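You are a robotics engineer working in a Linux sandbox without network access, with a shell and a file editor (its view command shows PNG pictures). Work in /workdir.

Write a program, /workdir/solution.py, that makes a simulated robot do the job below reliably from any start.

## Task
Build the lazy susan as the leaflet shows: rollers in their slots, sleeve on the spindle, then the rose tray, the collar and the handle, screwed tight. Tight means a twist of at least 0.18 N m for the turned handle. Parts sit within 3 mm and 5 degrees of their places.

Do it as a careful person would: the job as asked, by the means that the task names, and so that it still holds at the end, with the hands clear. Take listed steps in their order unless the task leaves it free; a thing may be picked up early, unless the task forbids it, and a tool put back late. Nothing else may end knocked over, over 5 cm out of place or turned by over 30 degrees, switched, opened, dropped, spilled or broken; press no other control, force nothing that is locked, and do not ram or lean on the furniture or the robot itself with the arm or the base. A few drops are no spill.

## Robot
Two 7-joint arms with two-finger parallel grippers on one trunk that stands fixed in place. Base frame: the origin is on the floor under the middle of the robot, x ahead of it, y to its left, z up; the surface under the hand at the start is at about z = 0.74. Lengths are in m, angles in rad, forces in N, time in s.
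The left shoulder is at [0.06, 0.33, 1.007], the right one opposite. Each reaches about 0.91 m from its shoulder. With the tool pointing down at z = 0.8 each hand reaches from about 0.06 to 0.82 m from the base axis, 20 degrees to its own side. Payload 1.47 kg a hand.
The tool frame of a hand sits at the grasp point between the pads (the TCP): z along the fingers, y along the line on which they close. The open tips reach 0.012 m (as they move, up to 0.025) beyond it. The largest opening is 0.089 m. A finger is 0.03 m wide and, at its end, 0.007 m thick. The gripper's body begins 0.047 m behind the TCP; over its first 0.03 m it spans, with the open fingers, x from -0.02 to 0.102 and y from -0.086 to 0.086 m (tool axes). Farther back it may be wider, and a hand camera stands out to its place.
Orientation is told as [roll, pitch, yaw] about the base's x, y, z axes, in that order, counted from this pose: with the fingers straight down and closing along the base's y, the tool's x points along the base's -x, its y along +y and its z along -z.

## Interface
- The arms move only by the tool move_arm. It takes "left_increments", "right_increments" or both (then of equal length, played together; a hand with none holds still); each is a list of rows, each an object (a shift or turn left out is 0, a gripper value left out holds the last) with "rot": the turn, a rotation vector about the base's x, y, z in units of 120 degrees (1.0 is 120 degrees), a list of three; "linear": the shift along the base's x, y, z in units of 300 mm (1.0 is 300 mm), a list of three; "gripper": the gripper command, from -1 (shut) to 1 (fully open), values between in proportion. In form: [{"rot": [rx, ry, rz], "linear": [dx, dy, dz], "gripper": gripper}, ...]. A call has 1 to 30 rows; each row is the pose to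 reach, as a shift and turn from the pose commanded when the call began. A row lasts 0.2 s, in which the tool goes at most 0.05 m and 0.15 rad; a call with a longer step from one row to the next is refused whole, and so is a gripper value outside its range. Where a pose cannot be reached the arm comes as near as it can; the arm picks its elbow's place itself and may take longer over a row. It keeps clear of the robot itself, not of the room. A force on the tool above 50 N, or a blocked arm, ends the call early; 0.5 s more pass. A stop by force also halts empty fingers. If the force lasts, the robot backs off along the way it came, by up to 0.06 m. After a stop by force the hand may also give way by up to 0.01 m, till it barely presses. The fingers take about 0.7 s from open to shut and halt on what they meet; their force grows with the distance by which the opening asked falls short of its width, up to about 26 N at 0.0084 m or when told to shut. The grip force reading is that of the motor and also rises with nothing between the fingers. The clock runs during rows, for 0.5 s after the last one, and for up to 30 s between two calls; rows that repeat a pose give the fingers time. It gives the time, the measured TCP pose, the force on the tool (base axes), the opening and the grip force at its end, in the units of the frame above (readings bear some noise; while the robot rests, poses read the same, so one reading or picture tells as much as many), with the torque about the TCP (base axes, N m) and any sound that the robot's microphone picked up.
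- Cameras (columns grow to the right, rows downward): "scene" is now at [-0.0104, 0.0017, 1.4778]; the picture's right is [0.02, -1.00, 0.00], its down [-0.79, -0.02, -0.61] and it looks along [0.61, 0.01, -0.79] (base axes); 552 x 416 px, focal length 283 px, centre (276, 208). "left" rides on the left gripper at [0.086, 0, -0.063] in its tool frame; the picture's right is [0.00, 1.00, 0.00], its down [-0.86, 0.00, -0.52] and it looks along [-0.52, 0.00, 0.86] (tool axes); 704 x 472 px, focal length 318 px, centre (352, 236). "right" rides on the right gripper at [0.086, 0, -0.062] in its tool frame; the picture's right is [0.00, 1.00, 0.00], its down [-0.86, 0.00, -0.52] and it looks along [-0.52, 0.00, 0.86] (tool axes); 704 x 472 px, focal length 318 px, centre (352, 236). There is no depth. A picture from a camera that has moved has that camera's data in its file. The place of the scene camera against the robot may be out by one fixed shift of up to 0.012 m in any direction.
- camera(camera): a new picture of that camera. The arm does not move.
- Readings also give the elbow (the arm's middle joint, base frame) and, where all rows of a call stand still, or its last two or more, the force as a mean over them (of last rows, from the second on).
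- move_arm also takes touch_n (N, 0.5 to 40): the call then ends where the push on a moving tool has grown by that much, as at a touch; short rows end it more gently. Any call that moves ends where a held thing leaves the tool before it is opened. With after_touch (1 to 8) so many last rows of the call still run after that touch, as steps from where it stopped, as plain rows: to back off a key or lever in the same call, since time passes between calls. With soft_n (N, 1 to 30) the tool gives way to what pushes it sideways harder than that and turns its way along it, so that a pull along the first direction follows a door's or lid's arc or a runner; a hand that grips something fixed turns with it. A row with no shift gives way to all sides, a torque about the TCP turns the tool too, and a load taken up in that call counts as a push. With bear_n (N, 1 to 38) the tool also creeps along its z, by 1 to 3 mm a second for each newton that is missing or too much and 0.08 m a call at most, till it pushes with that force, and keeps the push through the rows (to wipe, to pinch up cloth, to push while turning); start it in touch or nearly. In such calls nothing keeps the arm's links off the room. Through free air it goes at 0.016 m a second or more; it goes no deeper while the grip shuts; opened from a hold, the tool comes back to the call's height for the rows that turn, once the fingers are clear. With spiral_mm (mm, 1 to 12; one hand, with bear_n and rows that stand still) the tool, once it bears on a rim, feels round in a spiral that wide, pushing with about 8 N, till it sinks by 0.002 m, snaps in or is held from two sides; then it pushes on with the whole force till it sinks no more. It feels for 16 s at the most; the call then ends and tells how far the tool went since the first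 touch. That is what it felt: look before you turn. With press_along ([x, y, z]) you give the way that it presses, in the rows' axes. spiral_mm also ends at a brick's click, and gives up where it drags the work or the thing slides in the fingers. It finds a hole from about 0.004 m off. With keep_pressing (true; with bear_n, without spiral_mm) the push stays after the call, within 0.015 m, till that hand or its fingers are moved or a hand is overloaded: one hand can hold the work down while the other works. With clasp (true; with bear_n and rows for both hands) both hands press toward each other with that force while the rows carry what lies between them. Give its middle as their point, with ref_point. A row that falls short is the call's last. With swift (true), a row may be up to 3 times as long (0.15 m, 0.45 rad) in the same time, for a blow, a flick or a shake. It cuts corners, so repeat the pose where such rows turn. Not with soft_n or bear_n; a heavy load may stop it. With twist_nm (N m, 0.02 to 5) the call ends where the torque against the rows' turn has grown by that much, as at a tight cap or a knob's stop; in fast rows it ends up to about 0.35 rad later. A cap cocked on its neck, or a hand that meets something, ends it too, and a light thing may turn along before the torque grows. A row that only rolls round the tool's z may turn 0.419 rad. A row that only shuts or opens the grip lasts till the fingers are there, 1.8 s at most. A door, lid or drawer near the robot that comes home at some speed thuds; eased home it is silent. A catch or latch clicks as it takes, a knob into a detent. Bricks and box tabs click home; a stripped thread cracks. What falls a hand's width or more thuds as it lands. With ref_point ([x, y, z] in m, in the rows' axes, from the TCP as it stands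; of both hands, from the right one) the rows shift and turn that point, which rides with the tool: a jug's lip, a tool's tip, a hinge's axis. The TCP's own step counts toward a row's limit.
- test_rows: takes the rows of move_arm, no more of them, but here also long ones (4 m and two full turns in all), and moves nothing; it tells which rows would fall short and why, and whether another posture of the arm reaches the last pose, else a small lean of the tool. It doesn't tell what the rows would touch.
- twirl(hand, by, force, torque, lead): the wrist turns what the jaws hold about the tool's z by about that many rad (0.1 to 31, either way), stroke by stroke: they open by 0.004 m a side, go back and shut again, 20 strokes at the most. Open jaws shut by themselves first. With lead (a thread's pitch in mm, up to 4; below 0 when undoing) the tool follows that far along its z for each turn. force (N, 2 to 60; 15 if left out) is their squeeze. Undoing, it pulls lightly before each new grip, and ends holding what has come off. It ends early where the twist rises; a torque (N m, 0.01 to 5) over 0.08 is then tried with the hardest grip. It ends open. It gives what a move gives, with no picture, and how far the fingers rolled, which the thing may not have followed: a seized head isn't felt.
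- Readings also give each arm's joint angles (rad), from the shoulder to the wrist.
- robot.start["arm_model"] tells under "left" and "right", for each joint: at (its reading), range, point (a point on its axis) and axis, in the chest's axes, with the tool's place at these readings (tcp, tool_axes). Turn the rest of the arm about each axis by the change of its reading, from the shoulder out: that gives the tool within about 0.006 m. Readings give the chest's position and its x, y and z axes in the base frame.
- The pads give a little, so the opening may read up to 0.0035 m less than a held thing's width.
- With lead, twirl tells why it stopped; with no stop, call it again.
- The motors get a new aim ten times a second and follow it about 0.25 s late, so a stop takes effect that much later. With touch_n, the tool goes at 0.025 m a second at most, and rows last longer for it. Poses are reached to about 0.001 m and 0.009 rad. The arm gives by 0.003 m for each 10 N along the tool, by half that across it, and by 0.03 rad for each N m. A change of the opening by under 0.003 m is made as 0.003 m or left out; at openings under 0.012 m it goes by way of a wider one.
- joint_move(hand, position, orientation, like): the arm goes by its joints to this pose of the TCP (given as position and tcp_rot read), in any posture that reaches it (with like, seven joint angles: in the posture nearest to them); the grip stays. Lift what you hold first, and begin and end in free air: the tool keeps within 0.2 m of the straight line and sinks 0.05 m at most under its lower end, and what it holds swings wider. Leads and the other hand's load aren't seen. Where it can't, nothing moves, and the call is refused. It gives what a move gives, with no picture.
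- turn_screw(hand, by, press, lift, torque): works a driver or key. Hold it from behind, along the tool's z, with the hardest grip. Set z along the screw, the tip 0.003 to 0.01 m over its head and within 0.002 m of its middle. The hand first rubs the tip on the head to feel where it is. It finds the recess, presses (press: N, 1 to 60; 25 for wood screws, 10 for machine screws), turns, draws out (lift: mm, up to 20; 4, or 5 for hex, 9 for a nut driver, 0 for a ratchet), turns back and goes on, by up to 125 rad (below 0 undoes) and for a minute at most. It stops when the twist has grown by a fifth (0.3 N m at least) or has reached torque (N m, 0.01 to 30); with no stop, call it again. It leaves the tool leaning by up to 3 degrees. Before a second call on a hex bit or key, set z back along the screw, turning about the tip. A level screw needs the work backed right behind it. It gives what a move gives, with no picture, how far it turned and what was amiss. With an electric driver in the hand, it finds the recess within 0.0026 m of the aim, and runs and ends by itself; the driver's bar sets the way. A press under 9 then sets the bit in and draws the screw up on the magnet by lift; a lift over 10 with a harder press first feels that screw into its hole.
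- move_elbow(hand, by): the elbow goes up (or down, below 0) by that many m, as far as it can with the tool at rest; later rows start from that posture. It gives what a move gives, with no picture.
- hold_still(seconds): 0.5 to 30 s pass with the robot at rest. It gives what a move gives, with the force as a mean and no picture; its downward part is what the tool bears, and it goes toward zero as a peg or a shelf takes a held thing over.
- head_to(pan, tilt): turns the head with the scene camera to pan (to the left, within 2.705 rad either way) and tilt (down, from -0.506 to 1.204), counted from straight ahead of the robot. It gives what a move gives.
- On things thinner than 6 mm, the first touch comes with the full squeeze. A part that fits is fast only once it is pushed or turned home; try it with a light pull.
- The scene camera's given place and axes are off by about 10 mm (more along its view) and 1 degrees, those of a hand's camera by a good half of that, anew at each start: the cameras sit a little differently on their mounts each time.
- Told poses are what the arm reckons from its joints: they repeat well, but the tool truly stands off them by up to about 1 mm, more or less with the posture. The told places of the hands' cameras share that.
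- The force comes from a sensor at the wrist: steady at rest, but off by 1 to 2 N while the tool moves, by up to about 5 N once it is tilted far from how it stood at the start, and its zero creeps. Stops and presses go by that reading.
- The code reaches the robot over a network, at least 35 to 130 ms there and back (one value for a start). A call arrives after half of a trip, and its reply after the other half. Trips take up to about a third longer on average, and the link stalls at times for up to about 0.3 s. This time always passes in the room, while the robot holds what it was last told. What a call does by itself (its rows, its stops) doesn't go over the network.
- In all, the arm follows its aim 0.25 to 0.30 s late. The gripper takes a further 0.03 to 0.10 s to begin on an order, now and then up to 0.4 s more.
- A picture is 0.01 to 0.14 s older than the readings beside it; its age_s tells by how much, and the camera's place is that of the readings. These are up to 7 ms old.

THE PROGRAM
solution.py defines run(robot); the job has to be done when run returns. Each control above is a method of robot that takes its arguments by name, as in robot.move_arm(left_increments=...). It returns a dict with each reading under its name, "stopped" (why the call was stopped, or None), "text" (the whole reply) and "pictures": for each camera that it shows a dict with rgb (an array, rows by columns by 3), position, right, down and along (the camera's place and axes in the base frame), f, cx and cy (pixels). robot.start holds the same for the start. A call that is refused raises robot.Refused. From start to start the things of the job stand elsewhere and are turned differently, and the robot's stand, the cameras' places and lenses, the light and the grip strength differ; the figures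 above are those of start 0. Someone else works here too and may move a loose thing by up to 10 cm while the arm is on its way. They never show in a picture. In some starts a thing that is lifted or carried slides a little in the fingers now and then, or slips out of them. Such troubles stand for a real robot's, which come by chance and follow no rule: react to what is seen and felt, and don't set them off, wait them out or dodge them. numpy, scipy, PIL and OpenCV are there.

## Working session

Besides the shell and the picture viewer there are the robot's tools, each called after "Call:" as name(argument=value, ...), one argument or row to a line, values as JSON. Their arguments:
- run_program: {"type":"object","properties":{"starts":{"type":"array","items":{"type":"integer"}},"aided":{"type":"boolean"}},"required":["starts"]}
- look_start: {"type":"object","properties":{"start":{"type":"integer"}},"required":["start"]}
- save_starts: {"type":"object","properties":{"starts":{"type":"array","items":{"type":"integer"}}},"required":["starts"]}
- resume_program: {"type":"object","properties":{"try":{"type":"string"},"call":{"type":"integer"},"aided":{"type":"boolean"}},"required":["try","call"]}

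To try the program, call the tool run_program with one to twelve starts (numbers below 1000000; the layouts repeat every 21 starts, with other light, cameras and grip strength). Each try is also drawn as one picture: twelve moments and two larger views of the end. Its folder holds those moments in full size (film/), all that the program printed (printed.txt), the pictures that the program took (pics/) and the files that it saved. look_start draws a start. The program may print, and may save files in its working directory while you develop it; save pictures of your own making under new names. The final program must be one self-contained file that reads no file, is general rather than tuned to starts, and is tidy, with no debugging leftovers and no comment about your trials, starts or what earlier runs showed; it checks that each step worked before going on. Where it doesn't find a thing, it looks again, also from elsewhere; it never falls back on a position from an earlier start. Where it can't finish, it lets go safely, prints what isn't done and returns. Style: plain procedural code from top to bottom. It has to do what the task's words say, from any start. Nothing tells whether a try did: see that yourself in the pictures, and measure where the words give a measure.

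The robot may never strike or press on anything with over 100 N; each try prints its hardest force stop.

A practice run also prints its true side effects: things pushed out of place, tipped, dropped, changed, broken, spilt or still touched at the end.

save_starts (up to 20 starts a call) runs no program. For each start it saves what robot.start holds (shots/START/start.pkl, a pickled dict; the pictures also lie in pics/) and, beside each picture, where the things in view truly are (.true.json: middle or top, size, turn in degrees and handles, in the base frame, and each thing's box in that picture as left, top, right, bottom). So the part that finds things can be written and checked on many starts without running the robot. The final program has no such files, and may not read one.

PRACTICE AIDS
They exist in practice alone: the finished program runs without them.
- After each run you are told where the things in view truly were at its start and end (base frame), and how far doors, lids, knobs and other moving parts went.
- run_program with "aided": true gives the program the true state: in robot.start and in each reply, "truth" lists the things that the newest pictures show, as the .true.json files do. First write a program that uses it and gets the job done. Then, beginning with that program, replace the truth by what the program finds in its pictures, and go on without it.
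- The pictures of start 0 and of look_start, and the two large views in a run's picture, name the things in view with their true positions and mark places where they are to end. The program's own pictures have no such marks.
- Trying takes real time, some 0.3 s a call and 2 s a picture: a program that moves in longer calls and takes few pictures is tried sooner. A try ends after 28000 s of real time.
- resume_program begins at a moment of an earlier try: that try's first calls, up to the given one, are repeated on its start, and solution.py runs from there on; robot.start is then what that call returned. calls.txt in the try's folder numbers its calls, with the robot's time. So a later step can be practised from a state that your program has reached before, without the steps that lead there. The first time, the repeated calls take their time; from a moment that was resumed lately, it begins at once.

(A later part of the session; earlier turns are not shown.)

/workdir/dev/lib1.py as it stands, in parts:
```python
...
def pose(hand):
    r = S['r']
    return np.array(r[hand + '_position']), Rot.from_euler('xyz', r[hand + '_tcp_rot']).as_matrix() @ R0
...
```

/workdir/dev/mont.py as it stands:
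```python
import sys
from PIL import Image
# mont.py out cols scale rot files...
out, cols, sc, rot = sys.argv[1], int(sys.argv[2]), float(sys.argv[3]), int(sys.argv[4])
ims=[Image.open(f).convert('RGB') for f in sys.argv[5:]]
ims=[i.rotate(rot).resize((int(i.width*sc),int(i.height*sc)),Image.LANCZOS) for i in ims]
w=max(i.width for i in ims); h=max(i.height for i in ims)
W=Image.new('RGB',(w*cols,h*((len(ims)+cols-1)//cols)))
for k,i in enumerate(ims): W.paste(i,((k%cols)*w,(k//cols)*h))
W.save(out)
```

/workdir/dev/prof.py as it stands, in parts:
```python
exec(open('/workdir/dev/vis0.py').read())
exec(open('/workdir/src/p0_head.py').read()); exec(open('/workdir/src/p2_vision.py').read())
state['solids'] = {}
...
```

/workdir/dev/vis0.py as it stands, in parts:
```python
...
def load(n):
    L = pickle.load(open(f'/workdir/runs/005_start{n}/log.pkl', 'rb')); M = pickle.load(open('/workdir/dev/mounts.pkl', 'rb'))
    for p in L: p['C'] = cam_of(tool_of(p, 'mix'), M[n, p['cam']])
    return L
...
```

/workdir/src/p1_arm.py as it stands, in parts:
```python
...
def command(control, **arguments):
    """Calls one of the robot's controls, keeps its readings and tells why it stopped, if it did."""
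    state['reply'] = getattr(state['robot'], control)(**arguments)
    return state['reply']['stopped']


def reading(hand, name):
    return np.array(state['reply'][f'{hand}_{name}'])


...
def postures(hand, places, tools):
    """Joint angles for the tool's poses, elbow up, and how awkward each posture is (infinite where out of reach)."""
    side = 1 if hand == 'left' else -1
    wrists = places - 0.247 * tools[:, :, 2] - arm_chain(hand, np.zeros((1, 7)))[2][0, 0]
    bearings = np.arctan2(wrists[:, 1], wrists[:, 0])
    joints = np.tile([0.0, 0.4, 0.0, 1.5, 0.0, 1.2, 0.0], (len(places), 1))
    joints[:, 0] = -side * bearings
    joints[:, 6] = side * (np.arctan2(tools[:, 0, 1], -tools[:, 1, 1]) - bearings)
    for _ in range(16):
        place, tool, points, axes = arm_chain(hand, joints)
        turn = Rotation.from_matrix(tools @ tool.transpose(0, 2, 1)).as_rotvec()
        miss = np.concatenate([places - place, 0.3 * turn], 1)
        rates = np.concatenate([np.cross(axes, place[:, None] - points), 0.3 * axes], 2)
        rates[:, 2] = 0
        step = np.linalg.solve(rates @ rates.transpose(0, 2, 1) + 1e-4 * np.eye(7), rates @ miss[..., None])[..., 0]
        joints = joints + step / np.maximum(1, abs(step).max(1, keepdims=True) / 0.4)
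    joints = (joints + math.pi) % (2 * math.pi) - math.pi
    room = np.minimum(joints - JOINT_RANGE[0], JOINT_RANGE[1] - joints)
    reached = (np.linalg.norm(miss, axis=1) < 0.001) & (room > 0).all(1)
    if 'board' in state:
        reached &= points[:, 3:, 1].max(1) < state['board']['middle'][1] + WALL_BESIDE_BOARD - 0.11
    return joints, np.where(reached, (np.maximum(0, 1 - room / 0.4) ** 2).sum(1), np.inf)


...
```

```bash
cd /workdir; cut -c1-260 runs/008_start11/log.txt; ls runs/008_start11/pics; python3 dev/mont.py v/a.png 2 1.3 0 runs/008_start11/pics/*scene.png
```

```text
jm left [0.4  0.28 1.2 ] want [ 0.1459 -0.351   0.      1.7132  0.      1.7793 -0.354 ] [0.] got [ 0.115 -0.353  0.019  1.716  0.01   1.777 -0.367] E [0.008 0.335 1.3  ] 3.5 None
elbow 0.1 [ 0.115 -0.353  0.019  1.716  0.01   1.777 -0.367] E [0.008 0.335 1.3  ] 4.5 None ['left hand out of reach, approached as far as the arm can: row 1']
jm right [ 0.4  -0.33  1.2 ] want [ 0.0003 -0.3629  0.      1.7235 -0.0001  1.781  -0.2998] [0.] got [-0.005 -0.361  0.003  1.724  0.002  1.78  -0.302] E [ 0.0047 -0.3291  1.2999] 8.7 None
elbow 0.1 [-0.007 -0.363  0.005  1.724  0.002  1.78  -0.302] E [ 0.0047 -0.3291  1.2999] 9.6 None ['right hand out of reach, approached as far as the arm can: row 1']
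jm right [0.62 0.   0.95] want [0.5326 0.6685 0.     1.1463 0.     1.3269 0.0325] [0.] got [ 0.518  0.672  0.023  1.143 -0.016  1.328  0.042] E [ 0.254  -0.2182  1.204 ] 11.9 None
elbow -0.03 [ 0.037  0.843  0.901  1.117 -0.632  1.445  0.328] E [ 0.299  -0.2798  1.178 ] 13.6 None []
jm right [ 0.62 -0.2   0.95] want [ 0.2283  0.3652  0.      1.6145  0.      1.1619 -0.2719] [0.] got [ 0.225  0.363  0.003  1.616 -0.002  1.161 -0.267] E [ 0.2091 -0.296   1.2618] 15.5 None
elbow 0.1 [ 0.225  0.365  0.005  1.614 -0.005  1.161 -0.267] E [ 0.2103 -0.2949  1.2618] 16.4 None ['right hand out of reach, approached as far as the arm can: row 1']
jm right [ 0.45 -0.2   0.95] want [ 0.7084 -0.0009  0.      2.2157 -0.7688  1.3405  2.2545] [0.] got [ 0.641 -0.002  0.066  2.218 -0.77   1.339  2.25 ] E [ 0.0989 -0.296   1.3   ] 20.1 None
jm right [0.62 0.   0.95] want [0.5326 0.6685 0.     1.1463 0.     1.3269 0.0325] [0.] got [ 0.52   0.677  0.023  1.133 -0.019  1.337  0.044] E [ 0.2541 -0.2181  1.2029] 23.5 None
elbow 0.1 [ 0.515  0.67   0.026  1.143 -0.012  1.328  0.04 ] E [ 0.2538 -0.2189  1.204 ] 24.4 None ['right hand out of reach, approached as far as the arm can: row 1']
  mv [0.62 0.   0.9 ] {} 0 err [-0.1 -0.5  0.5] [-3. -1. -0.] 25.5 None
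  mv [0.62 0.   0.9 ] {} 0 err [-0.6  0.4  0. ] [-3. -1. -0.] 26.4 None
  mv [0.62 0.   0.9 ] {} 0 err [ 1.  -0.7 -0.2] [ 4. -1. -1.] 27.2 None
  mv [0.62 0.   0.9 ] {} 2 err [-0.6  0.8 -0.3] [-4. -2. -0.] 28.5 None
  mv [0.621 0.    0.9  ] {} 0 err [-0.3 -0.4 -0.2] [-4. -2. -0.] 29.4 None
  mv [0.621 0.001 0.9  ] {} 0 err [0.5 0.7 0.4] [6. 7. 8.] 30.2 None
  mv [0.6205 0.001  0.9   ] {} 0 err [-0.3 -0.8 -0.4] [-4. -2. -0.] 31.1 None
  mv [0.62 0.   0.9 ] {} 0 err [ 0.2  0.5 -0.2] [-4. -2. -0.] 31.9 None
  mv [0.62  0.    0.897] {} 0 err [ 0.5 -0.1  0.5] [ 6. -1. -0.] 32.8 None
  mv [0.62  0.    0.897] {} 0 err [-0.5 -0.3 -0.6] [-0.  4. -1.] 33.7 None
  mv [0.62  0.    0.894] {} 0 err [ 0.5 -0.3  0.6] [-0.  4. -1.] 34.5 None
  mv [0.62  0.    0.891] {} 0 err [-0.2  0.3 -0.3] [ 1. -6. -0.] 35.4 None
  mv [0.62 0.   0.88] {'touch_n': 3} 0 err [-0.2  0.3  0.2] [ 3.  4. -0.] 36.5 None
  mv [0.62 0.   0.88] {} 0 err [ 0.2 -0.7  0.5] [-4. -2. -0.] 37.4 None
  mv [0.62 0.   0.87] {'touch_n': 3} 0 err [-0.4  0.6 -0.7] [-3. -1. -0.] 38.5 None
  mv [0.62 0.   0.9 ] {} 0 err [-1.  -0.4 -1.4] [ 2.  5. -1.] 39.3 None
  mv [0.62 0.   0.89] {'stride': 0.002} 0 err [0.8 0.3 1.5] [ 2. -4. -1.] 41.0 None
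  mv [0.62 0.   0.88] {'stride': 0.002, 'touch_n': 3} 0 err [ 0.4 -0.1  1. ] [-2. -1.  5.] 42.8 None
  mv [0.6  0.1  0.92] {} 0 err [ 0.3 -0.3 -0.7] [-3. -1.  3.] 44.1 None
  mv [0.6  0.1  0.92] {} 0 err [-0.2 -0.1 -0.7] [ 5.  1. -4.] 45.0 None
  mv [0.6  0.1  0.92] {} 0 err [-0.2  0.1  0.6] [-2. -1.  5.] 45.8 None
  mv [0.6  0.1  0.92] {} 2 err [-0.1  0.   0.5] [-2. -1. -6.] 47.1 None
  mv [0.601 0.1   0.92 ] {} 0 err [ 0.   0.1 -0.5] [-2.  8.  5.] 48.0 None
  mv [0.601 0.101 0.92 ] {} 0 err [0.1 0.4 0.7] [-2. -1.  5.] 48.8 None
  mv [0.6005 0.101  0.92  ] {} 0 err [-0.1 -0.3 -0.3] [ 6. -1. -6.] 49.7 None
  mv [0.6  0.1  0.92] {} 0 err [ 0.3 -0.2 -0.4] [-2. -1.  5.] 50.5 None
  mv [0.6   0.1   0.917] {} 0 err [0.1 0.5 0.2] [-2. -1. -6.] 51.4 None
  mv [0.6   0.1   0.917] {} 0 err [-0.1 -0.3 -0.4] [-2. -1.  5.] 52.3 None
  mv [0.6   0.1   0.914] {} 0 err [-0.2 -0.2  0.7] [ 4. -0. -2.] 53.5 None
  mv [0.6   0.1   0.911] {} 0 err [ 0.   0.1 -0.2] [ 2. -1. -0.] 54.4 None
  mv [0.6 0.1 0.9] {'touch_n': 3} 0 err [-0.1  0.2  0.2] [ 2. -1. -0.] 55.5 None
  mv [0.6 0.1 0.9] {} 0 err [-0.1  0.3 -0.3] [-7.  9. -0.] 56.4 None
  mv [0.6  0.1  0.89] {'touch_n': 3} 0 err [ 0.1 -0.4 -0.7] [ 2.  1. -0.] 57.4 None
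  mv [0.6  0.1  0.92] {} 0 err [-0.1  0.5  0.7] [ 4. -3. -1.] 58.4 None
  mv [0.6  0.1  0.91] {'stride': 0.002} 0 err [ 0.8 -0.4 -0.3] [-4. -2.  3.] 60.4 None
  mv [0.6 0.1 0.9] {'stride': 0.002, 'touch_n': 3} 0 err [-0.7 -0.3 -0.8] [-2. -1.  3.] 62.0 None
000_left.json
000_left.png
000_right.json
000_right.png
000_scene.json
000_scene.png
006_scene.json
006_scene.png
060_scene.json
060_scene.png
```

View /workdir/v/a.png

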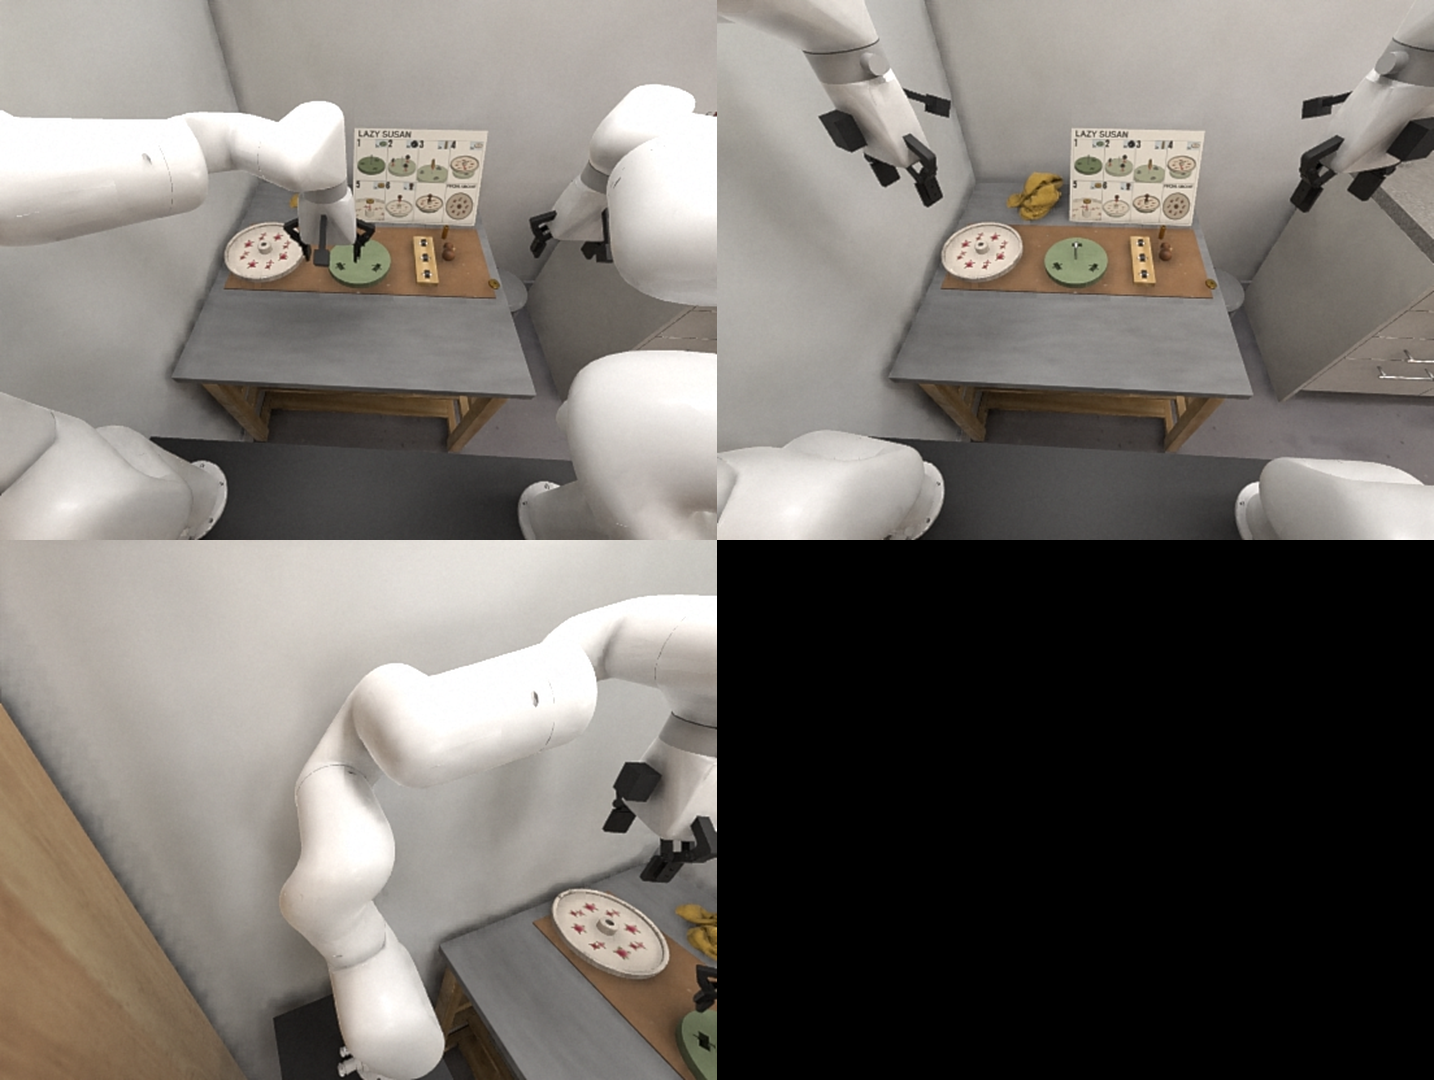

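```bash
cd /workdir; python3 - <<'EOF'
import pickle,numpy as np
for n in [1,4,6,8]:
    L=pickle.load(open(f'runs/005_start{n}/log.pkl','rb'))
    print(n,{(p['cam'],p['f'],p['cx'],p['cy']) for p in L}, [(p['cam'][0],p['tag']) for p in L] if n==1 else '')
for n in range(6):
    s=pickle.load(open(f'shots/{n}/start.pkl','rb')); print([(p['f'],p['cx'],p['cy']) for p in s['pictures'].values()], s['head pan, tilt'])
print(L[0].keys())
EOF
cat dev/col.py | head -40; cat dev/e3.py
```

```text
1 {('left', 318.5, 352.0, 236.0), ('right', 318.5, 352.0, 236.0)} [('l', 'fingers'), ('l', 'fingers'), ('l', 'fingers'), ('l', 'fingers'), ('l', 'fingers'), ('l', 'base'), ('l', 'base'), ('l', 'base'), ('l', 'base'), ('l', 'base'), ('l', 'base'), ('l', 'tray'), ('l', 'tray'), ('l', 'tray'), ('r', 'fingers'), ('r', 'fingers'), ('r', 'fingers'), ('r', 'fingers'), ('r', 'fingers'), ('r', 'base'), ('r', 'base'), ('r', 'base'), ('r', 'base'), ('r', 'base'), ('r', 'base'), ('r', 'roller'), ('r', 'roller'), ('r', 'sleeve'), ('r', 'sleeve'), ('r', 'collar'), ('r', 'collar'), ('r', 'handle'), ('r', 'handle')]
4 {('left', 318.5, 352.0, 236.0), ('right', 318.5, 352.0, 236.0)} 
6 {('left', 318.5, 352.0, 236.0), ('right', 318.5, 352.0, 236.0)} 
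8 {('left', 318.5, 352.0, 236.0), ('right', 318.5, 352.0, 236.0)} 
[(282.7, 276.0, 208.0), (318.5, 352.0, 236.0), (318.5, 352.0, 236.0)] [0.019, 0.911]
[(207.1, 276.0, 208.0), (318.5, 352.0, 236.0), (318.5, 352.0, 236.0)] [0.262, 0.744]
[(218.8, 276.0, 208.0), (318.5, 352.0, 236.0), (318.5, 352.0, 236.0)] [0.265, 0.709]
[(225.4, 276.0, 208.0), (318.5, 352.0, 236.0), (318.5, 352.0, 236.0)] [0.328, 0.843]
[(257.5, 276.0, 208.0), (318.5, 352.0, 236.0), (318.5, 352.0, 236.0)] [0.122, 0.92]
[(230.4, 276.0, 208.0), (318.5, 352.0, 236.0), (318.5, 352.0, 236.0)] [0.4, 0.927]
dict_keys(['position', 'right', 'down', 'along', 'f', 'cx', 'cy', 'age_s', 'rgb', 'tag', 'cam', 'truth', 'pose', 'opening', 'q'])
exec(open('dev/vis0.py').read())
def lab(rgb):
    f = np.log(cv2.GaussianBlur(rgb.astype(np.float32), (0, 0), 0.8) + 2)
    return np.dstack([f[..., 1], f[..., 0] - f[..., 1], f[..., 1] - f[..., 2]])
def samp(p, X):
    uv = proj(p['C'], np.array(X).reshape(-1, 3)).round().astype(int)
    ok = (uv[:, 0] > 0) & (uv[:, 0] < 703) & (uv[:, 1] > 0) & (uv[:, 1] < 471)
    uv = uv[ok]; uv = uv[p['fm'][uv[:, 1], uv[:, 0]] == 0]
    return p['lab'][uv[:, 1], uv[:, 0]]
rng = np.random.default_rng(0)
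def disc(c, r0, r1, n=200):
    a = rng.uniform(0, 6.28, n); r = rng.uniform(r0, r1, n)
    return np.array(c) + np.c_[r * np.cos(a), r * np.sin(a), 0 * a]
ALL = {}
for n in [1, 4, 6, 8, 13, 14, 16, 19]:
    L = load(n); c = lambda k: np.array(truth(L, k)['centre'])
    for h in ['left', 'right']:
        D = {}
        for p in L:
            if p['cam'] != h or p['tag'] == 'fingers': continue
            p['lab'] = lab(p['rgb']); p['fm'] = finger_mask(p)
            b = c('board'); B = c('base')
            S_ = dict(table=disc([b[0] - 0.22, b[1] - 0.1, .74], 0, .05), board=np.vstack([disc([b[0] - 0.12, b[1] + y, .746], 0, .02, 60) for y in (-.3, -.1, .1)]),
                     base=disc([B[0], B[1], .77], .08, .09), rack=np.vstack([disc(c('roller') + [k * .065 + .032, 0, .003], 0, .012, 60) for k in (0, 1)]),
                     roller=disc(c('roller') + [0, 0, .01], 0, .004), handle=disc(c('handle'), 0, .008) if truth(L, 'handle')['tilt'] else disc(c('handle') + [0, 0, .014], 0, .015), collar=disc(c('collar') + [0, 0, .004], .007, .014),
                     sleeve=c('sleeve') + np.c_[np.zeros((50, 2)), np.linspace(0, .015, 50)] + rng.normal(0, .002, (50, 3)), tray=disc(c('tray') * [1, 1, 0] + [0, 0, .756], .092, .105))
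            for k, X in S_.items(): D.setdefault(k, []).append(samp(p, X))
        D = {k: np.vstack(v) for k, v in D.items()}
        w = np.median(D['table'], 0)
        print(n, h[0], 'wb', w.round(2), ' '.join(f"{k[:4]} {np.median(v - w, 0).round(2)}".replace('[ ', '[') for k, v in D.items() if len(v) > 30 and k in ('board', 'handle', 'rack', 'collar')))
        for k, v in D.items(): ALL.setdefault(k, []).append(v - w)
for k, v in ALL.items():
    v = np.vstack(v); print(k, *[np.percentile(v[:, i], [3, 20, 50, 80, 97]).round(2) for i in range(3)])
def up(robot, hand):
    note(robot.move_elbow(hand=hand, by=0.1))
def run(robot):
    note(robot.start)
    T = {k: np.array((thing(robot, k) or thing(robot, 'roller'))[0]['centre']) for k in ['base', 'roller', 'sleeve', 'tray', 'collar', 'handle']}
    B = T['base'].copy(); B[2] = 0.77
    go(robot, 'right', [0.33, -0.36, 1.05], 0.5, 0, 0); up(robot, 'right')
    go(robot, 'left', [0.42, 0.15, 1.0], -1.57, 0, 0); up(robot, 'left')
    go(robot, 'left', [B[0] - 0.2, B[1], 0.88], 0, 0.1, 0)
    for w in (0.089, 0.06, 0.035, 0.014, 0.0):
        go(robot, 'left', w=w, hold=5); snap(robot, 'left', 'fingers')
    go(robot, 'left', w=0.089, hold=3)
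    go(robot, 'left', [B[0] - 0.04, B[1], 0.93], 0, 0.2, 0)
    for az, tilt, d in [(0, 0.5, 0.24), (0, 0.1, 0.20), (1.3, 0.0, 0.22), (0, 0.3, 0.32), (-1.3, 0.0, 0.22), (-2.8, 0.0, 0.22)]:
        view(robot, 'left', B, d, az, tilt, 'base'); up(robot, 'left')
    go(robot, 'left', [B[0] - 0.04, B[1] + 0.1, 0.95], 0, 0.1, 0); up(robot, 'left')
    go(robot, 'left', T['tray'] + [0, -0.03, 0.12], 0.7, 0.3, 0); show('left', 'tray'); snap(robot, 'left', 'tray')
    go(robot, 'left', T['tray'] + [0, 0, 0.06], 0.7, 0.3, 0); show('left', 'tray'); snap(robot, 'left', 'tray')
    go(robot, 'left', T['tray'] + [-0.05, -0.05, 0.15], 0, 0.0, 0); show('left', 'tray'); snap(robot, 'left', 'tray'); up(robot, 'left')
    go(robot, 'left', [0.30, 0.30, 1.05], -1.0, 0, 0); show('left', 'park')
    go(robot, 'right', [B[0] - 0.2, B[1] - 0.15, 0.88], 0, 0.1, 0); show('right', 'turn')
    for w in (0.089, 0.06, 0.035, 0.014, 0.0):
        go(robot, 'right', w=w, hold=5); snap(robot, 'right', 'fingers')
    go(robot, 'right', w=0.089, hold=3)
    go(robot, 'right', [B[0] - 0.06, B[1] - 0.05, 0.95], 0.5, 0.4, 0)
    for az, tilt, d in [(0.5, 0.5, 0.24), (0, 0.5, 0.22), (-0.8, 0.1, 0.22), (1.4, 0.5, 0.24), (0.7, 0.8, 0.26), (3.0, -0.1, 0.24)]:
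        view(robot, 'right', B + [-0.02, -0.03, 0], d, az, tilt, 'base')
    go(robot, 'right', [0.5, -0.1, 0.95], 0.5, 0.4, 0); up(robot, 'right')
    for k in ['roller', 'sleeve', 'collar', 'handle']:
        view(robot, 'right', T[k], 0.2, 0.3, 0.55, k)
        view(robot, 'right', T[k] + [0, 0, 0.01], 0.185, 0.3, 0.25, k)
    dump()
```

```bash
cd /workdir; cat > src/p0_head.py <<'EOF'
"""Builds the lazy susan: three rollers, the sleeve, the tray, the collar and the handle.

A pose is a pair of a place and a matrix of axes. A part is a dict of its name, its middle and its axis.
A shot is a picture with its camera's data. Lengths are in m unless they are said to be in mm.
"""
import itertools
import math

import cv2
import numpy as np
from scipy.ndimage import gaussian_filter1d, map_coordinates
from scipy.spatial.transform import Rotation

HANDS = ('left', 'right')
UP = np.array([0.0, 0.0, 1.0])

# The joint angles that the arms keep to: clear of their stops, of full stretch and of a straight wrist.
JOINT_RANGE = np.array([[-2.0, -1.2, -1.0, 0.6, -2.2, 0.25, -2.85], [2.0, 1.9, 1.0, 2.75, 2.2, 2.7, 2.85]])

# The gripper and its camera, in the tool's axes.
FULL_OPENING = 0.089
TIP_REACH = ([0.0, 0.014, 0.035, 0.06, 0.089], [0.024, 0.02414, 0.02341, 0.02003, 0.01104])
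CAMERA_PLACE = np.array([0.0863, 0.0, -0.0629])
CAMERA_AXES = Rotation.from_matrix([[0, -0.8557, -0.5174], [1, 0, 0], [0, -0.5174, 0.8557]]).as_matrix()

# The workplace. The table's edges, the wall and the leaflet are counted from the middle of the board.
TABLE_TOP, BOARD_TOP, RACK_TOP, BASE_TOP = 0.74, 0.746, 0.768, 0.77
BOARD_HALF_SIZE, RACK_HALF_SIZE, PEG_FROM_RACK = (0.145, 0.39), (0.095, 0.03), (0.052, -0.1)
TABLE_FRONT, TABLE_SIDE, LEAFLET_FOOT = -0.42, 0.42, 0.165
MAP_ORIGIN, MAP_SHAPE, MAP_CELL = np.array([0.0, -0.7]), (650, 750), 0.002

# Every part is a turned shape, given by its section: (radius, height from its middle) in mm.
SECTIONS = {
    'base': [(0, -24), (95, -24), (95, 0), (0, 0)],
    'spindle': [(0, -35.5), (4, -35.5), (4, 34.7), (3.2, 35.5), (0, 35.5)],
    'roller': [(0, -15), (2.5, -15), (2.5, -7), (15, -7), (15, 7), (2.5, 7), (2.5, 15), (0, 15)],
    'sleeve': [(4.2, -25.7), (8, -25.7), (8.7, -25), (8.7, 25), (8, 25.7), (4.2, 25.7)],
    'tray': [(9.4, -19), (122, -19), (125, -12), (125, 3), (116, 3), (114, -9), (20.4, -9), (20.4, 17), (18, 19),
             (9.4, 19)],
    'collar': [(4.2, -4), (17, -4), (17, 4), (4.2, 4)],
    'handle': [(0, -31), (14, -31), (13.8, -28), (11, -24), (9.3, -17.5), (10.5, -11), (14, -4), (18.6, 3.8),
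               (20, 13), (18.6, 20), (14, 27), (7, 30.2), (0, 31)],
}
SECTIONS = {name: np.array(points) / 1000 for name, points in SECTIONS.items()}
SLOT_RADIUS, SPINDLE_HEIGHT = 0.062, 0.071

# How a part can come to rest on a level top: the tilt of its axis in degrees and the height of its middle.
RESTS = {
    'roller': [(90, 0.015), (90, -0.003), (33, 0.014)],
    'sleeve': [(0, 0.0257), (90, 0.0087)],
    'tray': [(0, 0.019)],
    'collar': [(0, 0.004), (90, 0.017)],
    'handle': [(0, 0.031), (84, 0.018)],
}

state = {}


# ---------------------------------------------------------------- geometry

def unit(vector):
    return vector / np.linalg.norm(vector, axis=-1, keepdims=True)


def heading(angle):
    return np.array([math.cos(angle), math.sin(angle), 0.0])


def angle_between(first, second):
    return math.acos(np.clip(first @ second, -1, 1))


def turn_by(rotation_vector):
    return cv2.Rodrigues(np.asarray(rotation_vector, float))[0]


def turn_between(start, end):
    return Rotation.from_matrix(end @ start.T).as_rotvec()


def axis_frame(axis):
    """Axes with z along the given one and y level."""
    side = np.cross(UP, axis)
    side = unit(side) if np.linalg.norm(side) > 1e-6 else np.array([0.0, 1.0, 0.0])
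    return np.column_stack([np.cross(side, axis), side, axis])


def tool_axes(bearing, tilt=0.0):
    """The tool pointing down, its camera side toward the bearing and its fingers tilted that way."""
    return Rotation.from_euler('ZY', [bearing, -tilt]).as_matrix() @ np.diag([1.0, -1.0, -1.0])


def raised(pose, height):
    return pose[0] + height * UP, pose[1]


def tip_reach(opening):
    return float(np.interp(opening, *TIP_REACH))


def make_part(name, middle, axis=UP):
    return {'name': name, 'middle': np.array(middle, float), 'axis': unit(np.array(axis, float))}


def radius_of(name):
    return SECTIONS[name][:, 0].max()


def half_length(name):
    return abs(SECTIONS[name][:, 1]).max()


def into_tool(part, pose):
    return make_part(part['name'], (part['middle'] - pose[0]) @ pose[1], part['axis'] @ pose[1])


def out_of_tool(part, pose):
    return make_part(part['name'], pose[0] + pose[1] @ part['middle'], pose[1] @ part['axis'])


def carry_over(pose, part, goal):
    """The pose that stands to the goal as this one stands to the part, turned as little as can be."""
    both_ways = part['name'] in ('roller', 'sleeve', 'collar')
    axis = -goal['axis'] if both_ways and part['axis'] @ goal['axis'] < 0 else goal['axis']
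    turn = Rotation.align_vectors([axis], [part['axis']])[0].as_matrix()
    return goal['middle'] + turn @ (pose[0] - part['middle']), turn @ pose[1]


def misfit(part, other):
    """How far two poses of a part lie apart: the distance and the angle."""
    angle = angle_between(part['axis'], other['axis'])
    both_ways = part['name'] in ('roller', 'sleeve', 'collar')
    return np.linalg.norm(part['middle'] - other['middle']), min(angle, math.pi - angle) if both_ways else angle


def section_rings(part, count=24):
    """The circles through the corners of a part's section, as (corner, point, xyz)."""
    angles = np.linspace(0, 2 * math.pi, count, endpoint=False)
    radius, height = SECTIONS[part['name']].T[:, :, None]
    local = np.stack([radius * np.cos(angles), radius * np.sin(angles), height + 0 * angles], -1)
    return local @ axis_frame(part['axis']).T + part['middle']


def surface_points(part, spacing):
    """Points all over a part's surface, about that far apart."""
    section, rings = SECTIONS[part['name']], []
    for start, end in zip(section, section[1:]):
        for radius, height in np.linspace(start, end, 1 + math.ceil(np.linalg.norm(end - start) / spacing)):
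            angles = np.linspace(0, 2 * math.pi, 4 + int(2 * math.pi * radius / spacing), endpoint=False)
            rings.append(np.column_stack([radius * np.cos(angles), radius * np.sin(angles), height + 0 * angles]))
    return np.vstack(rings) @ axis_frame(part['axis']).T + part['middle']


def inside_part(part, points):
    """Which of the points lie in the part's material."""
    name = part['name']
    cell, half = 0.0002, half_length(name)
    if name not in state['solids']:
        corners = np.round((SECTIONS[name] + [0, half]) / cell).astype(np.int32)
        solid = np.zeros(corners.max(0)[::-1] + 2, np.uint8)
        state['solids'][name] = cv2.erode(cv2.fillPoly(solid, [corners], 1), np.ones((3, 3)), borderValue=1) > 0
        state['solids'][name][0] = False
    solid = state['solids'][name]
    offset = points - part['middle']
    height = offset @ part['axis']
    radius = np.sqrt(np.maximum((offset ** 2).sum(-1) - height ** 2, 0))
    rows = np.clip(np.round((height + half) / cell), 0, solid.shape[0] - 1).astype(int)
    return solid[rows, np.minimum(np.round(radius / cell), solid.shape[1] - 1).astype(int)]


def inside_fingers(points, opening):
    """Which of the points, in the tool's axes, lie in a finger."""
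    across, out, back = abs(points[..., 0]), abs(points[..., 1]) - opening / 2, tip_reach(opening) - points[..., 2]
    pad = (across < 0.0167) & (out < 0.0075) & (back > -0.0005)
    rib = (across < 0.0095) & (out < 0.0145) & (back > 0.011)
    links = (across < 0.02) & (back > 0.04) & (out < 0.055)
    return (out > 0.0002) & (pad | rib | links)


def gripper_points(opening):
    """Points all over the side of the gripper that can meet something, in the tool's axes."""
    finger = [(x, out, 0) for x in (-16, -8, 0, 8, 16) for out in (0.5, 7)]
    finger += [(x, 7, back) for x in (-16, 16) for back in (10, 20, 32, 45)]
    finger += [(0, 14, 11), (-9, 14, 19), (9, 14, 19), (-9, 14, 35), (9, 14, 35)]
    corner = 53 - 0.12 * opening * 1000, 61 + 0.2 * opening * 1000
    finger += [(x, out, back) for x in (-6, 6) for out, back in np.linspace((19, 45), corner, 5)]
    finger = np.array(finger) / 1000 * [1, 1, -1] + [0, opening / 2, tip_reach(opening)]
    body = list(itertools.product((-20, -7, 6, 19, 32), np.linspace(-50, 50, 9), [-47]))
    body += list(itertools.product((-34, 38), (-48, -24, 0, 24, 48), (-100, -150)))
    body += list(itertools.product([-56], (-17, 0, 17), (-80, -120)))
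    camera = list(itertools.product((55, 70, 86, 102), (-20, -7, 7, 20), [-47]))
    camera += list(itertools.product([113], (-20, 0, 20), (-65, -90)))
    return np.vstack([finger, finger * [1, -1, 1], np.array(body + camera) / 1000])
EOF
sed -i 's/WALL_BESIDE_BOARD - 0.11/TABLE_SIDE - 0.11/; s/state\[.board.\]\[.middle.\]\[1\]/state["board"][1]/' src/p1_arm.py
sed -i "s/state\[\"board\"\]/state['board']/" src/p1_arm.py
cat > src/p2_vision.py <<'EOF'


# ---------------------------------------------------------------- pictures

def take_picture(camera):
    command('hold_still', seconds=0.5)
    picture = state['robot'].camera(camera=camera)['pictures'][camera]
    axes = Rotation.from_matrix(np.column_stack([picture[way] for way in ('right', 'down', 'along')])).as_matrix()
    shot = {'camera': camera, 'rgb': picture['rgb'].astype(np.float32), 'eye': np.array(picture['position']),
            'axes': axes, 'f': picture['f'], 'centre': np.array([picture['cx'], picture['cy']]) - 0.5}
    if camera in HANDS:
        shot.update(pose=(reading(camera, 'position'), axes @ CAMERA_AXES.T), opening=float(reading(camera, 'opening')))
        shot = mounted(shot, state['mounts'].get(camera, np.zeros(6)))
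    return shot


def mounted(shot, mount):
    """A hand camera's shot with the camera placed by the tool's pose and its error on the mount."""
    place, tool = shot['pose']
    return dict(shot, eye=place + tool @ (CAMERA_PLACE + mount[:3]), axes=tool @ CAMERA_AXES @ turn_by(mount[3:6]))


def project(shot, points):
    seen = (points - shot['eye']) @ shot['axes']
    return seen[..., :2] / np.maximum(seen[..., 2:], 1e-3) * shot['f'] + shot['centre']


def back_project(shot, pixels, height):
    flat = (np.asarray(pixels, float) - shot['centre']) / shot['f']
    rays = np.concatenate([flat, np.ones_like(flat[..., :1])], -1) @ shot['axes'].T
    return shot['eye'] + rays * ((height - shot['eye'][2]) / np.minimum(rays[..., 2], -1e-3))[..., None]


def in_picture(shot, pixels):
    return ((pixels > 3) & (pixels < np.array(shot['rgb'].shape[1::-1]) - 4)).all(-1)


def sample(image, pixels):
    if image.ndim == 3:
        return np.stack([sample(image[..., k], pixels) for k in range(image.shape[2])], -1)
    return map_coordinates(image, [pixels[..., 1], pixels[..., 0]], order=1, mode='nearest', output=np.float32)


def hidden(shot, points, parts=()):
    """Which of the points the fingers or the given parts hide from the camera."""
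    steps = np.concatenate([np.arange(0.0008, 0.01, 0.0008), np.arange(0.01, 0.06, 0.002), np.arange(0.06, 0.2, 0.005)])
    rays = points[:, None] + unit(shot['eye'] - points)[:, None] * steps[:, None]
    blocked = np.zeros(rays.shape[:2], bool)
    for part in parts:
        blocked |= inside_part(part, rays)
    blocked &= steps < np.linalg.norm(shot['eye'] - points, axis=1)[:, None]
    place, tool = shot['pose']
    eye = (shot['eye'] - place) @ tool
    offsets = (points - place) @ tool - eye
    shares = np.minimum((np.linspace(0.017, -0.017, 13) - eye[0]) / np.minimum(offsets[:, :1], -1e-6), 1)
    return blocked.any(1) | inside_fingers(eye + offsets[:, None] * shares[..., None], shot['opening']).any(1)


# ---------------------------------------------------------------- fitting outlines to edges

def picture_normals(shot, points, tangents, outward):
    pixels = project(shot, points)
    normals = unit(project(shot, points + 1e-4 * tangents) - pixels + 1e-12)[:, ::-1] * [1, -1]
    return pixels, normals * np.copysign(1, (normals * (project(shot, points + 1e-4 * outward) - pixels)).sum(1))[:, None]


def match_edges(shot, image, outline, reach):
    """Pairs an outline's points with the strongest edges within reach pixels: their pixels, normals and weights.

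    In an image of one channel only steps up from the inside count, in a colour image any change does.
    """
    pixels, normals = picture_normals(shot, *outline)
    steps = np.arange(-reach - 2, reach + 2.01, 0.25)
    lines = pixels[:, None] + normals[:, None] * steps[:, None]
    sideways = (normals[:, ::-1] * [-1, 1])[:, None]
    slope = 4 * gaussian_filter1d(sum(sample(image, lines + k * sideways) for k in (-1, 0, 1)) / 3, 3, axis=1, order=1)
    strength = np.linalg.norm(slope, axis=2) if image.ndim == 3 else slope
    peaks = (strength[:, 8:-8] >= strength[:, 7:-9]) & (strength[:, 8:-8] > strength[:, 9:-7])
    best = 8 + np.argmax(strength[:, 8:-8] * peaks / (1 + (steps[8:-8] / reach) ** 2), axis=1)
    before, top, after = (strength[np.arange(len(pixels)), best + k] for k in (-1, 0, 1))
    distance = steps[best] + 0.25 * np.clip(0.5 * (before - after) / np.minimum(before - 2 * top + after, -1e-9), -1, 1)
    weights = np.clip(top / 4 - 0.5, 0, 1) * peaks[np.arange(len(pixels)), best - 8] * in_picture(shot, pixels)
    return pixels + normals * distance[:, None], normals, weights


def edge_errors(shot, points, match):
    return ((project(shot, points) - match[0]) * match[1]).sum(1)


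def fit_step(errors, pull, matches, size, reach):
    """The change of size numbers that best clears the edge errors, mismatches aside, and the pull to earlier belief.

    Also gives the share of the outline that then lies on edges.
    """
    weights = np.concatenate([match[2] for match in matches])
    trials = np.vstack([np.zeros(size), 1e-5 * np.eye(size)])
    misses, pulls = np.array([errors(trial) for trial in trials]), np.array([pull(trial) for trial in trials])
    rates, pull_rates = (misses[1:] - misses[0]) / 1e-5, (pulls[1:] - pulls[0]) / 1e-5
    change = np.zeros(size)
    for scale in max(0.4, reach / 5) * np.array([3, 2, 1.5, 1, 1, 1]):
        trusted = rates * weights / (1 + ((misses[0] + change @ rates) / scale) ** 2)
        change = -np.linalg.solve(trusted @ rates.T + pull_rates @ pull_rates.T + 1e-3 * np.eye(size),
                                  trusted @ misses[0] + pull_rates @ pulls[0])
    return change, weights @ (abs(misses[0] + change @ rates) < 0.9) / max(len(weights), 40)


def part_outline(part, eye):
    """The edges of a part that face the eye: their points, their tangents and the directions out of the part."""
    section, frame = SECTIONS[part['name']], axis_frame(part['axis'])
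    eye = (eye - part['middle']) @ frame
    eye_radius, eye_angle = max(math.hypot(*eye[:2]), 1e-6), math.atan2(eye[1], eye[0])
    runs = np.roll(section, -1, 0) - section
    faces = unit(runs)[:, ::-1] * [1, -1]
    rows = []
    for k, (radius, height) in enumerate(section):
        angles = np.linspace(0, 2 * math.pi, int(np.clip(radius * 3500, 20, 100)), endpoint=False)
        sight = np.column_stack([eye_radius * np.cos(angles - eye_angle) - radius, 0 * angles + eye[2] - height])
        front, back = sight @ faces[k] > 0, sight @ faces[k - 1] > 0
        convex = runs[k - 1, 0] * runs[k, 1] > runs[k - 1, 1] * runs[k, 0]
        down_the_bore = faces[k - 1, 0] < -0.99 and front.all() != back.all() and not front.any()
        if radius > 0 and convex and not down_the_bore:
            edge = (front != back) | (front & (faces[k] @ faces[k - 1] < 0.5))
            rows += [[radius, height, angle, 0, 1, 0, *(faces[k] + faces[k - 1])] for angle in angles[edge]]
        if faces[k, 0] > 0.05:
            count = max(1, round(np.linalg.norm(runs[k]) / 0.002))
            for r, h in section[k] + runs[k] * ((np.arange(count) + 0.5) / count)[:, None]:
                cosine = (r + faces[k, 1] / faces[k, 0] * (h - eye[2])) / eye_radius
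                rows += [[r, h, eye_angle + side * math.acos(cosine), runs[k, 0], 0, runs[k, 1], *faces[k]]
                         for side in (1, -1) if abs(cosine) < 1]
    rows = np.array(rows, float).T[..., None]
    radial = np.hstack([np.cos(rows[2]), np.sin(rows[2]), 0 * rows[2]])
    points = radial * rows[0] + UP * rows[1]
    tangents = unit(radial * rows[3] + np.cross(UP, radial) * rows[4] + UP * rows[5])
    return np.array([points @ frame.T + part['middle'], tangents @ frame.T, (radial * rows[6] + UP * rows[7]) @ frame.T])


def visible(shot, outline, parts):
    return outline[:, in_picture(shot, project(shot, outline[0])) & ~hidden(shot, outline[0], parts)]


def fit_part(guess, shots, cover=(), doubt=(0.02, 0.02, 0.005, 0.3, 0.3, 0.3), doubt_axes=np.eye(3), reaches=(6, 4, 3, 2)):
    """Moves a part until its outline lies on the edges of the shots, and rates the fit.

    Cover lists what may hide it. Doubt tells how far its middle and its axis may be off along the given axes.
    """
    part = guess
    for reach in reaches:
        outlines = [visible(shot, part_outline(part, shot['eye']), [part, *cover]) for shot in shots]
        outlines = [outline[:, outline[0, :, 2] > guess.get('floor', 0)] for outline in outlines]
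        matches = [match_edges(shot, shot['rgb'], outline, reach) for shot, outline in zip(shots, outlines)]
        across = axis_frame(part['axis'])[:, :2]

        def moved(points, change):
            return (points - part['middle']) @ turn_by(across @ change[3:]).T + part['middle'] + change[:3]

        def errors(change):
            return np.concatenate([edge_errors(shot, moved(outline[0], change), match)
                                   for shot, outline, match in zip(shots, outlines, matches)])

        def pull(change):
            middle, axis = part['middle'] + change[:3], turn_by(across @ change[3:]) @ part['axis']
            return 2 * (np.array([middle - guess['middle'], axis - guess['axis']]) @ doubt_axes).ravel() / doubt

        step, quality = fit_step(errors, pull, matches, 5, reach)
        part = dict(part, middle=part['middle'] + step[:3], axis=turn_by(across @ step[3:]) @ part['axis'], quality=quality)
    return part


def base_outline(base):
    """The base's rim and the edges of its slots, in the form of part_outline."""
    slot = [(7.7 * side, 16 * share, -side, 0) for side in (1, -1) for share in (-0.85, -0.65, -0.45, 0.45, 0.65, 0.85)]
    slot += [(7.7 * share, 16 * side, 0, -side) for side in (1, -1) for share in (-0.6, -0.2, 0.2, 0.6)]
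    slot += [(along, 3 * side, 0, -side) for side in (1, -1) for along in (-13.5, -10.5, 10.5, 13.5)]
    slot = np.array(slot) * [0.001, 0.001, 1, 1] + [SLOT_RADIUS, 0, 0, 0]
    outward = np.array([heading(angle) for angle in np.linspace(0, 2 * math.pi, 120, endpoint=False)])
    points = radius_of('base') * outward
    for k in range(3):
        frame = turn_by(UP * (base['angle'] + k * 2 * math.pi / 3))[:, :2].T
        points, outward = np.vstack([points, slot[:, :2] @ frame]), np.vstack([outward, slot[:, 2:] @ frame])
    return np.array([points + base['middle'], np.cross(UP, outward), outward])


def fit_base(base, shots, cover, reaches):
    """Shifts and turns the base until its outline lies on the edges of the shots, and rates the fit."""
    for reach in reaches:
        outlines = [visible(shot, base_outline(base), cover) for shot in shots]
        matches = [match_edges(shot, shot['rgb'], outline, reach) for shot, outline in zip(shots, outlines)]

        def errors(change):
            turn, middle = turn_by(UP * change[3]), base['middle']
            return np.concatenate([edge_errors(shot, (outline[0] - middle) @ turn.T + middle + change[:3], match)
                                   for shot, outline, match in zip(shots, outlines, matches)])

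        def pull(change):
            return np.array([(base['middle'][2] + change[2] - BASE_TOP) / 0.0004, change[3] / 0.2])

        step, quality = fit_step(errors, pull, matches, 4, reach)
        base = dict(base, middle=base['middle'] + step[:3], angle=base['angle'] + step[3], quality=quality)
    return base


def finger_outline(opening):
    """The edges of the two fingers as their own camera sees them, in the tool's axes."""
    edges = [((16.18, 6.79, -4), (16.18, 6.79, -16), (0, 1, 0), 8), ((14.78, 3.5, 0), (14.78, 5.5, 0), (0, 0, 1), 3),
             ((10, 0, -0.23), (-10, 0, -0.23), (0, -1, 0), 8), ((-14.53, 0, -6), (-14.53, 0, -30), (0, -1, 0), 10)]
    if opening < 0.04:
        edges.append(((8.78, 13.6, -25), (8.78, 13.6, -37), (0, 1, 0), 8))
    finger = np.array([[point / 1000, unit(np.subtract(end, start)), outward] for start, end, outward, count in edges
                       for point in np.linspace(start, end, count)]).transpose(1, 0, 2)
    finger[0] += [0, opening / 2 + 0.00011, tip_reach(opening)]
    return np.concatenate([finger, finger * [1, -1, 1]], 1)


def fit_mount(shots):
    """How a hand camera sits on its mount, from shots of the dark fingers at several openings; and the fit's rating."""
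    shots = [dict(shot, pose=(np.zeros(3), np.eye(3)), grey=shot['rgb'].mean(2)) for shot in shots]
    outlines = [finger_outline(shot['opening']) for shot in shots]
    shifts = np.array(list(itertools.product(np.arange(-0.018, 0.0181, 0.0015), repeat=3)))
    contrast = 0
    for shot, outline in zip(shots, outlines):
        nominal, darkness = mounted(shot, np.zeros(6)), cv2.GaussianBlur(np.clip(shot['grey'], 45, 85), (0, 0), 2)
        normals = picture_normals(nominal, *outline)[1]
        pixels = project(nominal, outline[0] - shifts[:, None])
        contrast += (sample(darkness, pixels + 4 * normals) - sample(darkness, pixels - 4 * normals)).sum(1)
    mount = np.concatenate([shifts[np.argmax(contrast)], np.zeros(3 + len(shots))])
    doubt = np.array([0.02] * 3 + [0.03] * 3 + [0.0001] * len(shots))
    for reach in (7, 5, 3, 2, 2):
        matches = [match_edges(mounted(shot, mount), shot['grey'], outline, reach) for shot, outline in zip(shots, outlines)]

        def errors(change):
            trial = mount + change
            return np.concatenate([edge_errors(mounted(shot, trial), outline[0] + np.sign(outline[0]) * [0, wider, 0], match)
                                   for shot, outline, match, wider in zip(shots, outlines, matches, trial[6:])])

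        step, quality = fit_step(errors, lambda change: (mount + change) / doubt, matches, len(mount), reach)
        mount = mount + step
    return mount[:6], quality
EOF
cat > dev/off.py <<'EOF'
import pickle, json, sys, time
from PIL import Image
for f in ['p0_head', 'p1_arm', 'p2_vision', 'p3_find']:
    try: exec(open(f'/workdir/src/{f}.py').read())
    except FileNotFoundError: pass
np.set_printoptions(precision=4, suppress=True, linewidth=200)
state.update(solids={}, mounts={}, grey={})
MOUNTS = pickle.load(open('/workdir/dev/mounts.pkl', 'rb'))
STARTS = [1, 4, 6, 8, 13, 14, 16, 19]
def shots_of(n):
    L = pickle.load(open(f'/workdir/runs/005_start{n}/log.pkl', 'rb')); out = []
    for p in L:
        axes = Rotation.from_matrix(np.c_[p['right'], p['down'], p['along']]).as_matrix()
        s = dict(camera=p['cam'], rgb=p['rgb'].astype(np.float32), f=p['f'], centre=np.array([351.5, 235.5]), pose=(p['pose'][0], axes @ CAMERA_AXES.T), opening=p['opening'], tag=p['tag'], truth=p['truth'])
        out.append(mounted(s, MOUNTS[n, p['cam']]))
    return out
def truth(L, name):
    return [t for p in L for t in p['truth'] or [] if name in t['name']][0]
def sheet(ims, cols, out):
    ims = list(ims) + [np.zeros_like(ims[0])] * (-len(ims) % cols)
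    Image.fromarray(np.vstack([np.hstack(ims[i:i + cols]) for i in range(0, len(ims), cols)])).save(out)
def overlay(part, s, px=350, cover=(), grow=1.3):
    O = base_outline(part) if part['name'] == 'base' else part_outline(part, s['eye'])
    full = project(s, O[0]); O = visible(s, O, [part, *cover] if part['name'] != 'base' else cover)
    uv = project(s, O[0][O[0, :, 2] > part.get('floor', 0)]); c = project(s, part['middle']); h = min(abs(full - c).max() * grow, 380); k = px / 2 / h
    im = cv2.warpAffine(s['rgb'].astype(np.uint8), np.array([[k, 0, px / 2 - k * c[0]], [0, k, px / 2 - k * c[1]]]), (px, px), flags=cv2.INTER_CUBIC)
    for u in (uv - c) * k + px / 2: cv2.circle(im, tuple(np.round(u).astype(int).tolist()), 1, (0, 255, 255), -1)
    cv2.putText(im, '%.2f' % part.get('quality', 0), (4, 16), 0, 0.55, (255, 255, 0), 1)
    return im
EOF
cat > dev/t2.py <<'EOF'
exec(open('/workdir/dev/off.py').read())
E = []
for n in STARTS:
    L = shots_of(n)
    for h in HANDS:
        t0 = time.time()
        m, q = fit_mount([s for s in L if s['camera'] == h and s['tag'] == 'fingers'][:3])
        t = truth(L, 'green base'); b0 = dict(make_part('base', t['centre'][:2] + [0.77]), angle=math.radians(t['yaw'] + 90))
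        t1 = time.time() - t0
        B = [fit_base(b0, [mounted(s, m)], [], (8, 4, 2, 2)) for s in L if s['camera'] == h and s['tag'] == 'base']
        D = np.array([np.r_[b['middle'] - b0['middle'], b['angle'] - b0['angle']] for b in B]) * 1000
        print(n, h, ((m - MOUNTS[n, h]) * 1000).round(1), round(q, 2), 'base', D.mean(0).round(1), D.std(0).round(1), min(b['quality'] for b in B).round(2), round(t1, 1))
EOF
python3 dev/t2.py
```

```text
1 left [ 0.1  0.   0.1 -1.4 -0.1  0. ] 0.86 base [-0.2  0.5 -0.5 -0.3] [0.2 0.1 0.1 0.3] 0.97 0.4
1 right [ 0.4  0.1  0.5 -5.3 -0.8  0.7] 0.9 base [-1.6  0.2 -1.3 -1.1] [0.2 0.2 0.3 0.4] 0.98 0.3
4 left [ 0.2 -0.1  0.3 -3.   0.6 -0.3] 0.9 base [-0.1 -0.6 -0.2  2.8] [0.4 0.3 0.1 0.4] 0.96 0.3
4 right [ 0.2  0.1  0.4 -3.3 -0.9  0.3] 0.89 base [-0.6 -0.9 -0.9  4.9] [0.2 0.3 0.2 0.6] 0.96 0.3
6 left [ 0.1 -0.   0.3 -3.   0.2 -0.1] 0.88 base [-0.   0.  -0.4 -7.1] [0.4 0.3 0.2 0.3] 0.98 0.3
6 right [ 0.1  0.1  0.3 -3.1 -0.4  0.3] 0.88 base [-0.4  0.8 -0.4 -6.2] [0.4 0.3 0.2 0.4] 0.98 0.3
8 left [-0.1 -0.  -0.2  2.3  0.2 -0.4] 0.76 base [ 0.2  0.3 -1.   0.9] [0.3 0.3 0.1 0.5] 0.97 0.3
8 right [ 0.1  0.2  0.3 -2.  -1.7  0.6] 0.8 base [-0.3  0.6  0.1  2.3] [0.3 0.1 0.2 0.3] 0.97 0.3
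13 left [ 0.2 -0.   0.2 -2.2  0.3 -0.1] 0.93 base [-0.   0.2 -0.6 -6.8] [0.3 0.2 0.1 0.6] 0.97 0.3
13 right [ 0.2 -0.1  0.2 -2.6  0.8 -0.1] 0.95 base [ 0.2 -0.3 -0.5 -6.9] [0.1 0.2 0.2 0.5] 0.98 0.3
14 left [ 0.3  0.   0.3 -3.7 -0.  -0. ] 0.89 base [-0.4 -0.2 -0.1  5.8] [0.4 0.2 0.2 0.3] 0.98 0.4
14 right [ 0.2  0.1  0.2 -2.5 -0.6  0.2] 0.91 base [-0.4 -1.1 -0.7  4.4] [0.2 0.2 0.2 0.5] 0.99 0.4
16 left [ 0.2  0.1  0.3 -2.5 -0.6  0.2] 0.9 base [-0.4 -0.1 -0.4  1.4] [0.2 0.2 0.1 0.5] 1.0 0.4
16 right [-0.  -0.1 -0.   0.8  0.4  0. ] 0.83 base [ 0.4 -0.4 -0.4  2. ] [0.4 0.3 0.2 0.2] 0.99 0.4
19 left [ 0.3 -0.1  0.3 -3.6  0.5 -0.1] 0.91 base [-0.1 -0.8  0.1 -0. ] [0.2 0.1 0.1 0.7] 0.99 0.5
19 right [ 0.1  0.   0.2 -1.9 -0.4  0.2] 0.87 base [-0.5 -0.  -0.4  0. ] [0.3 0.2 0.1 0.6] 0.96 0.4
```

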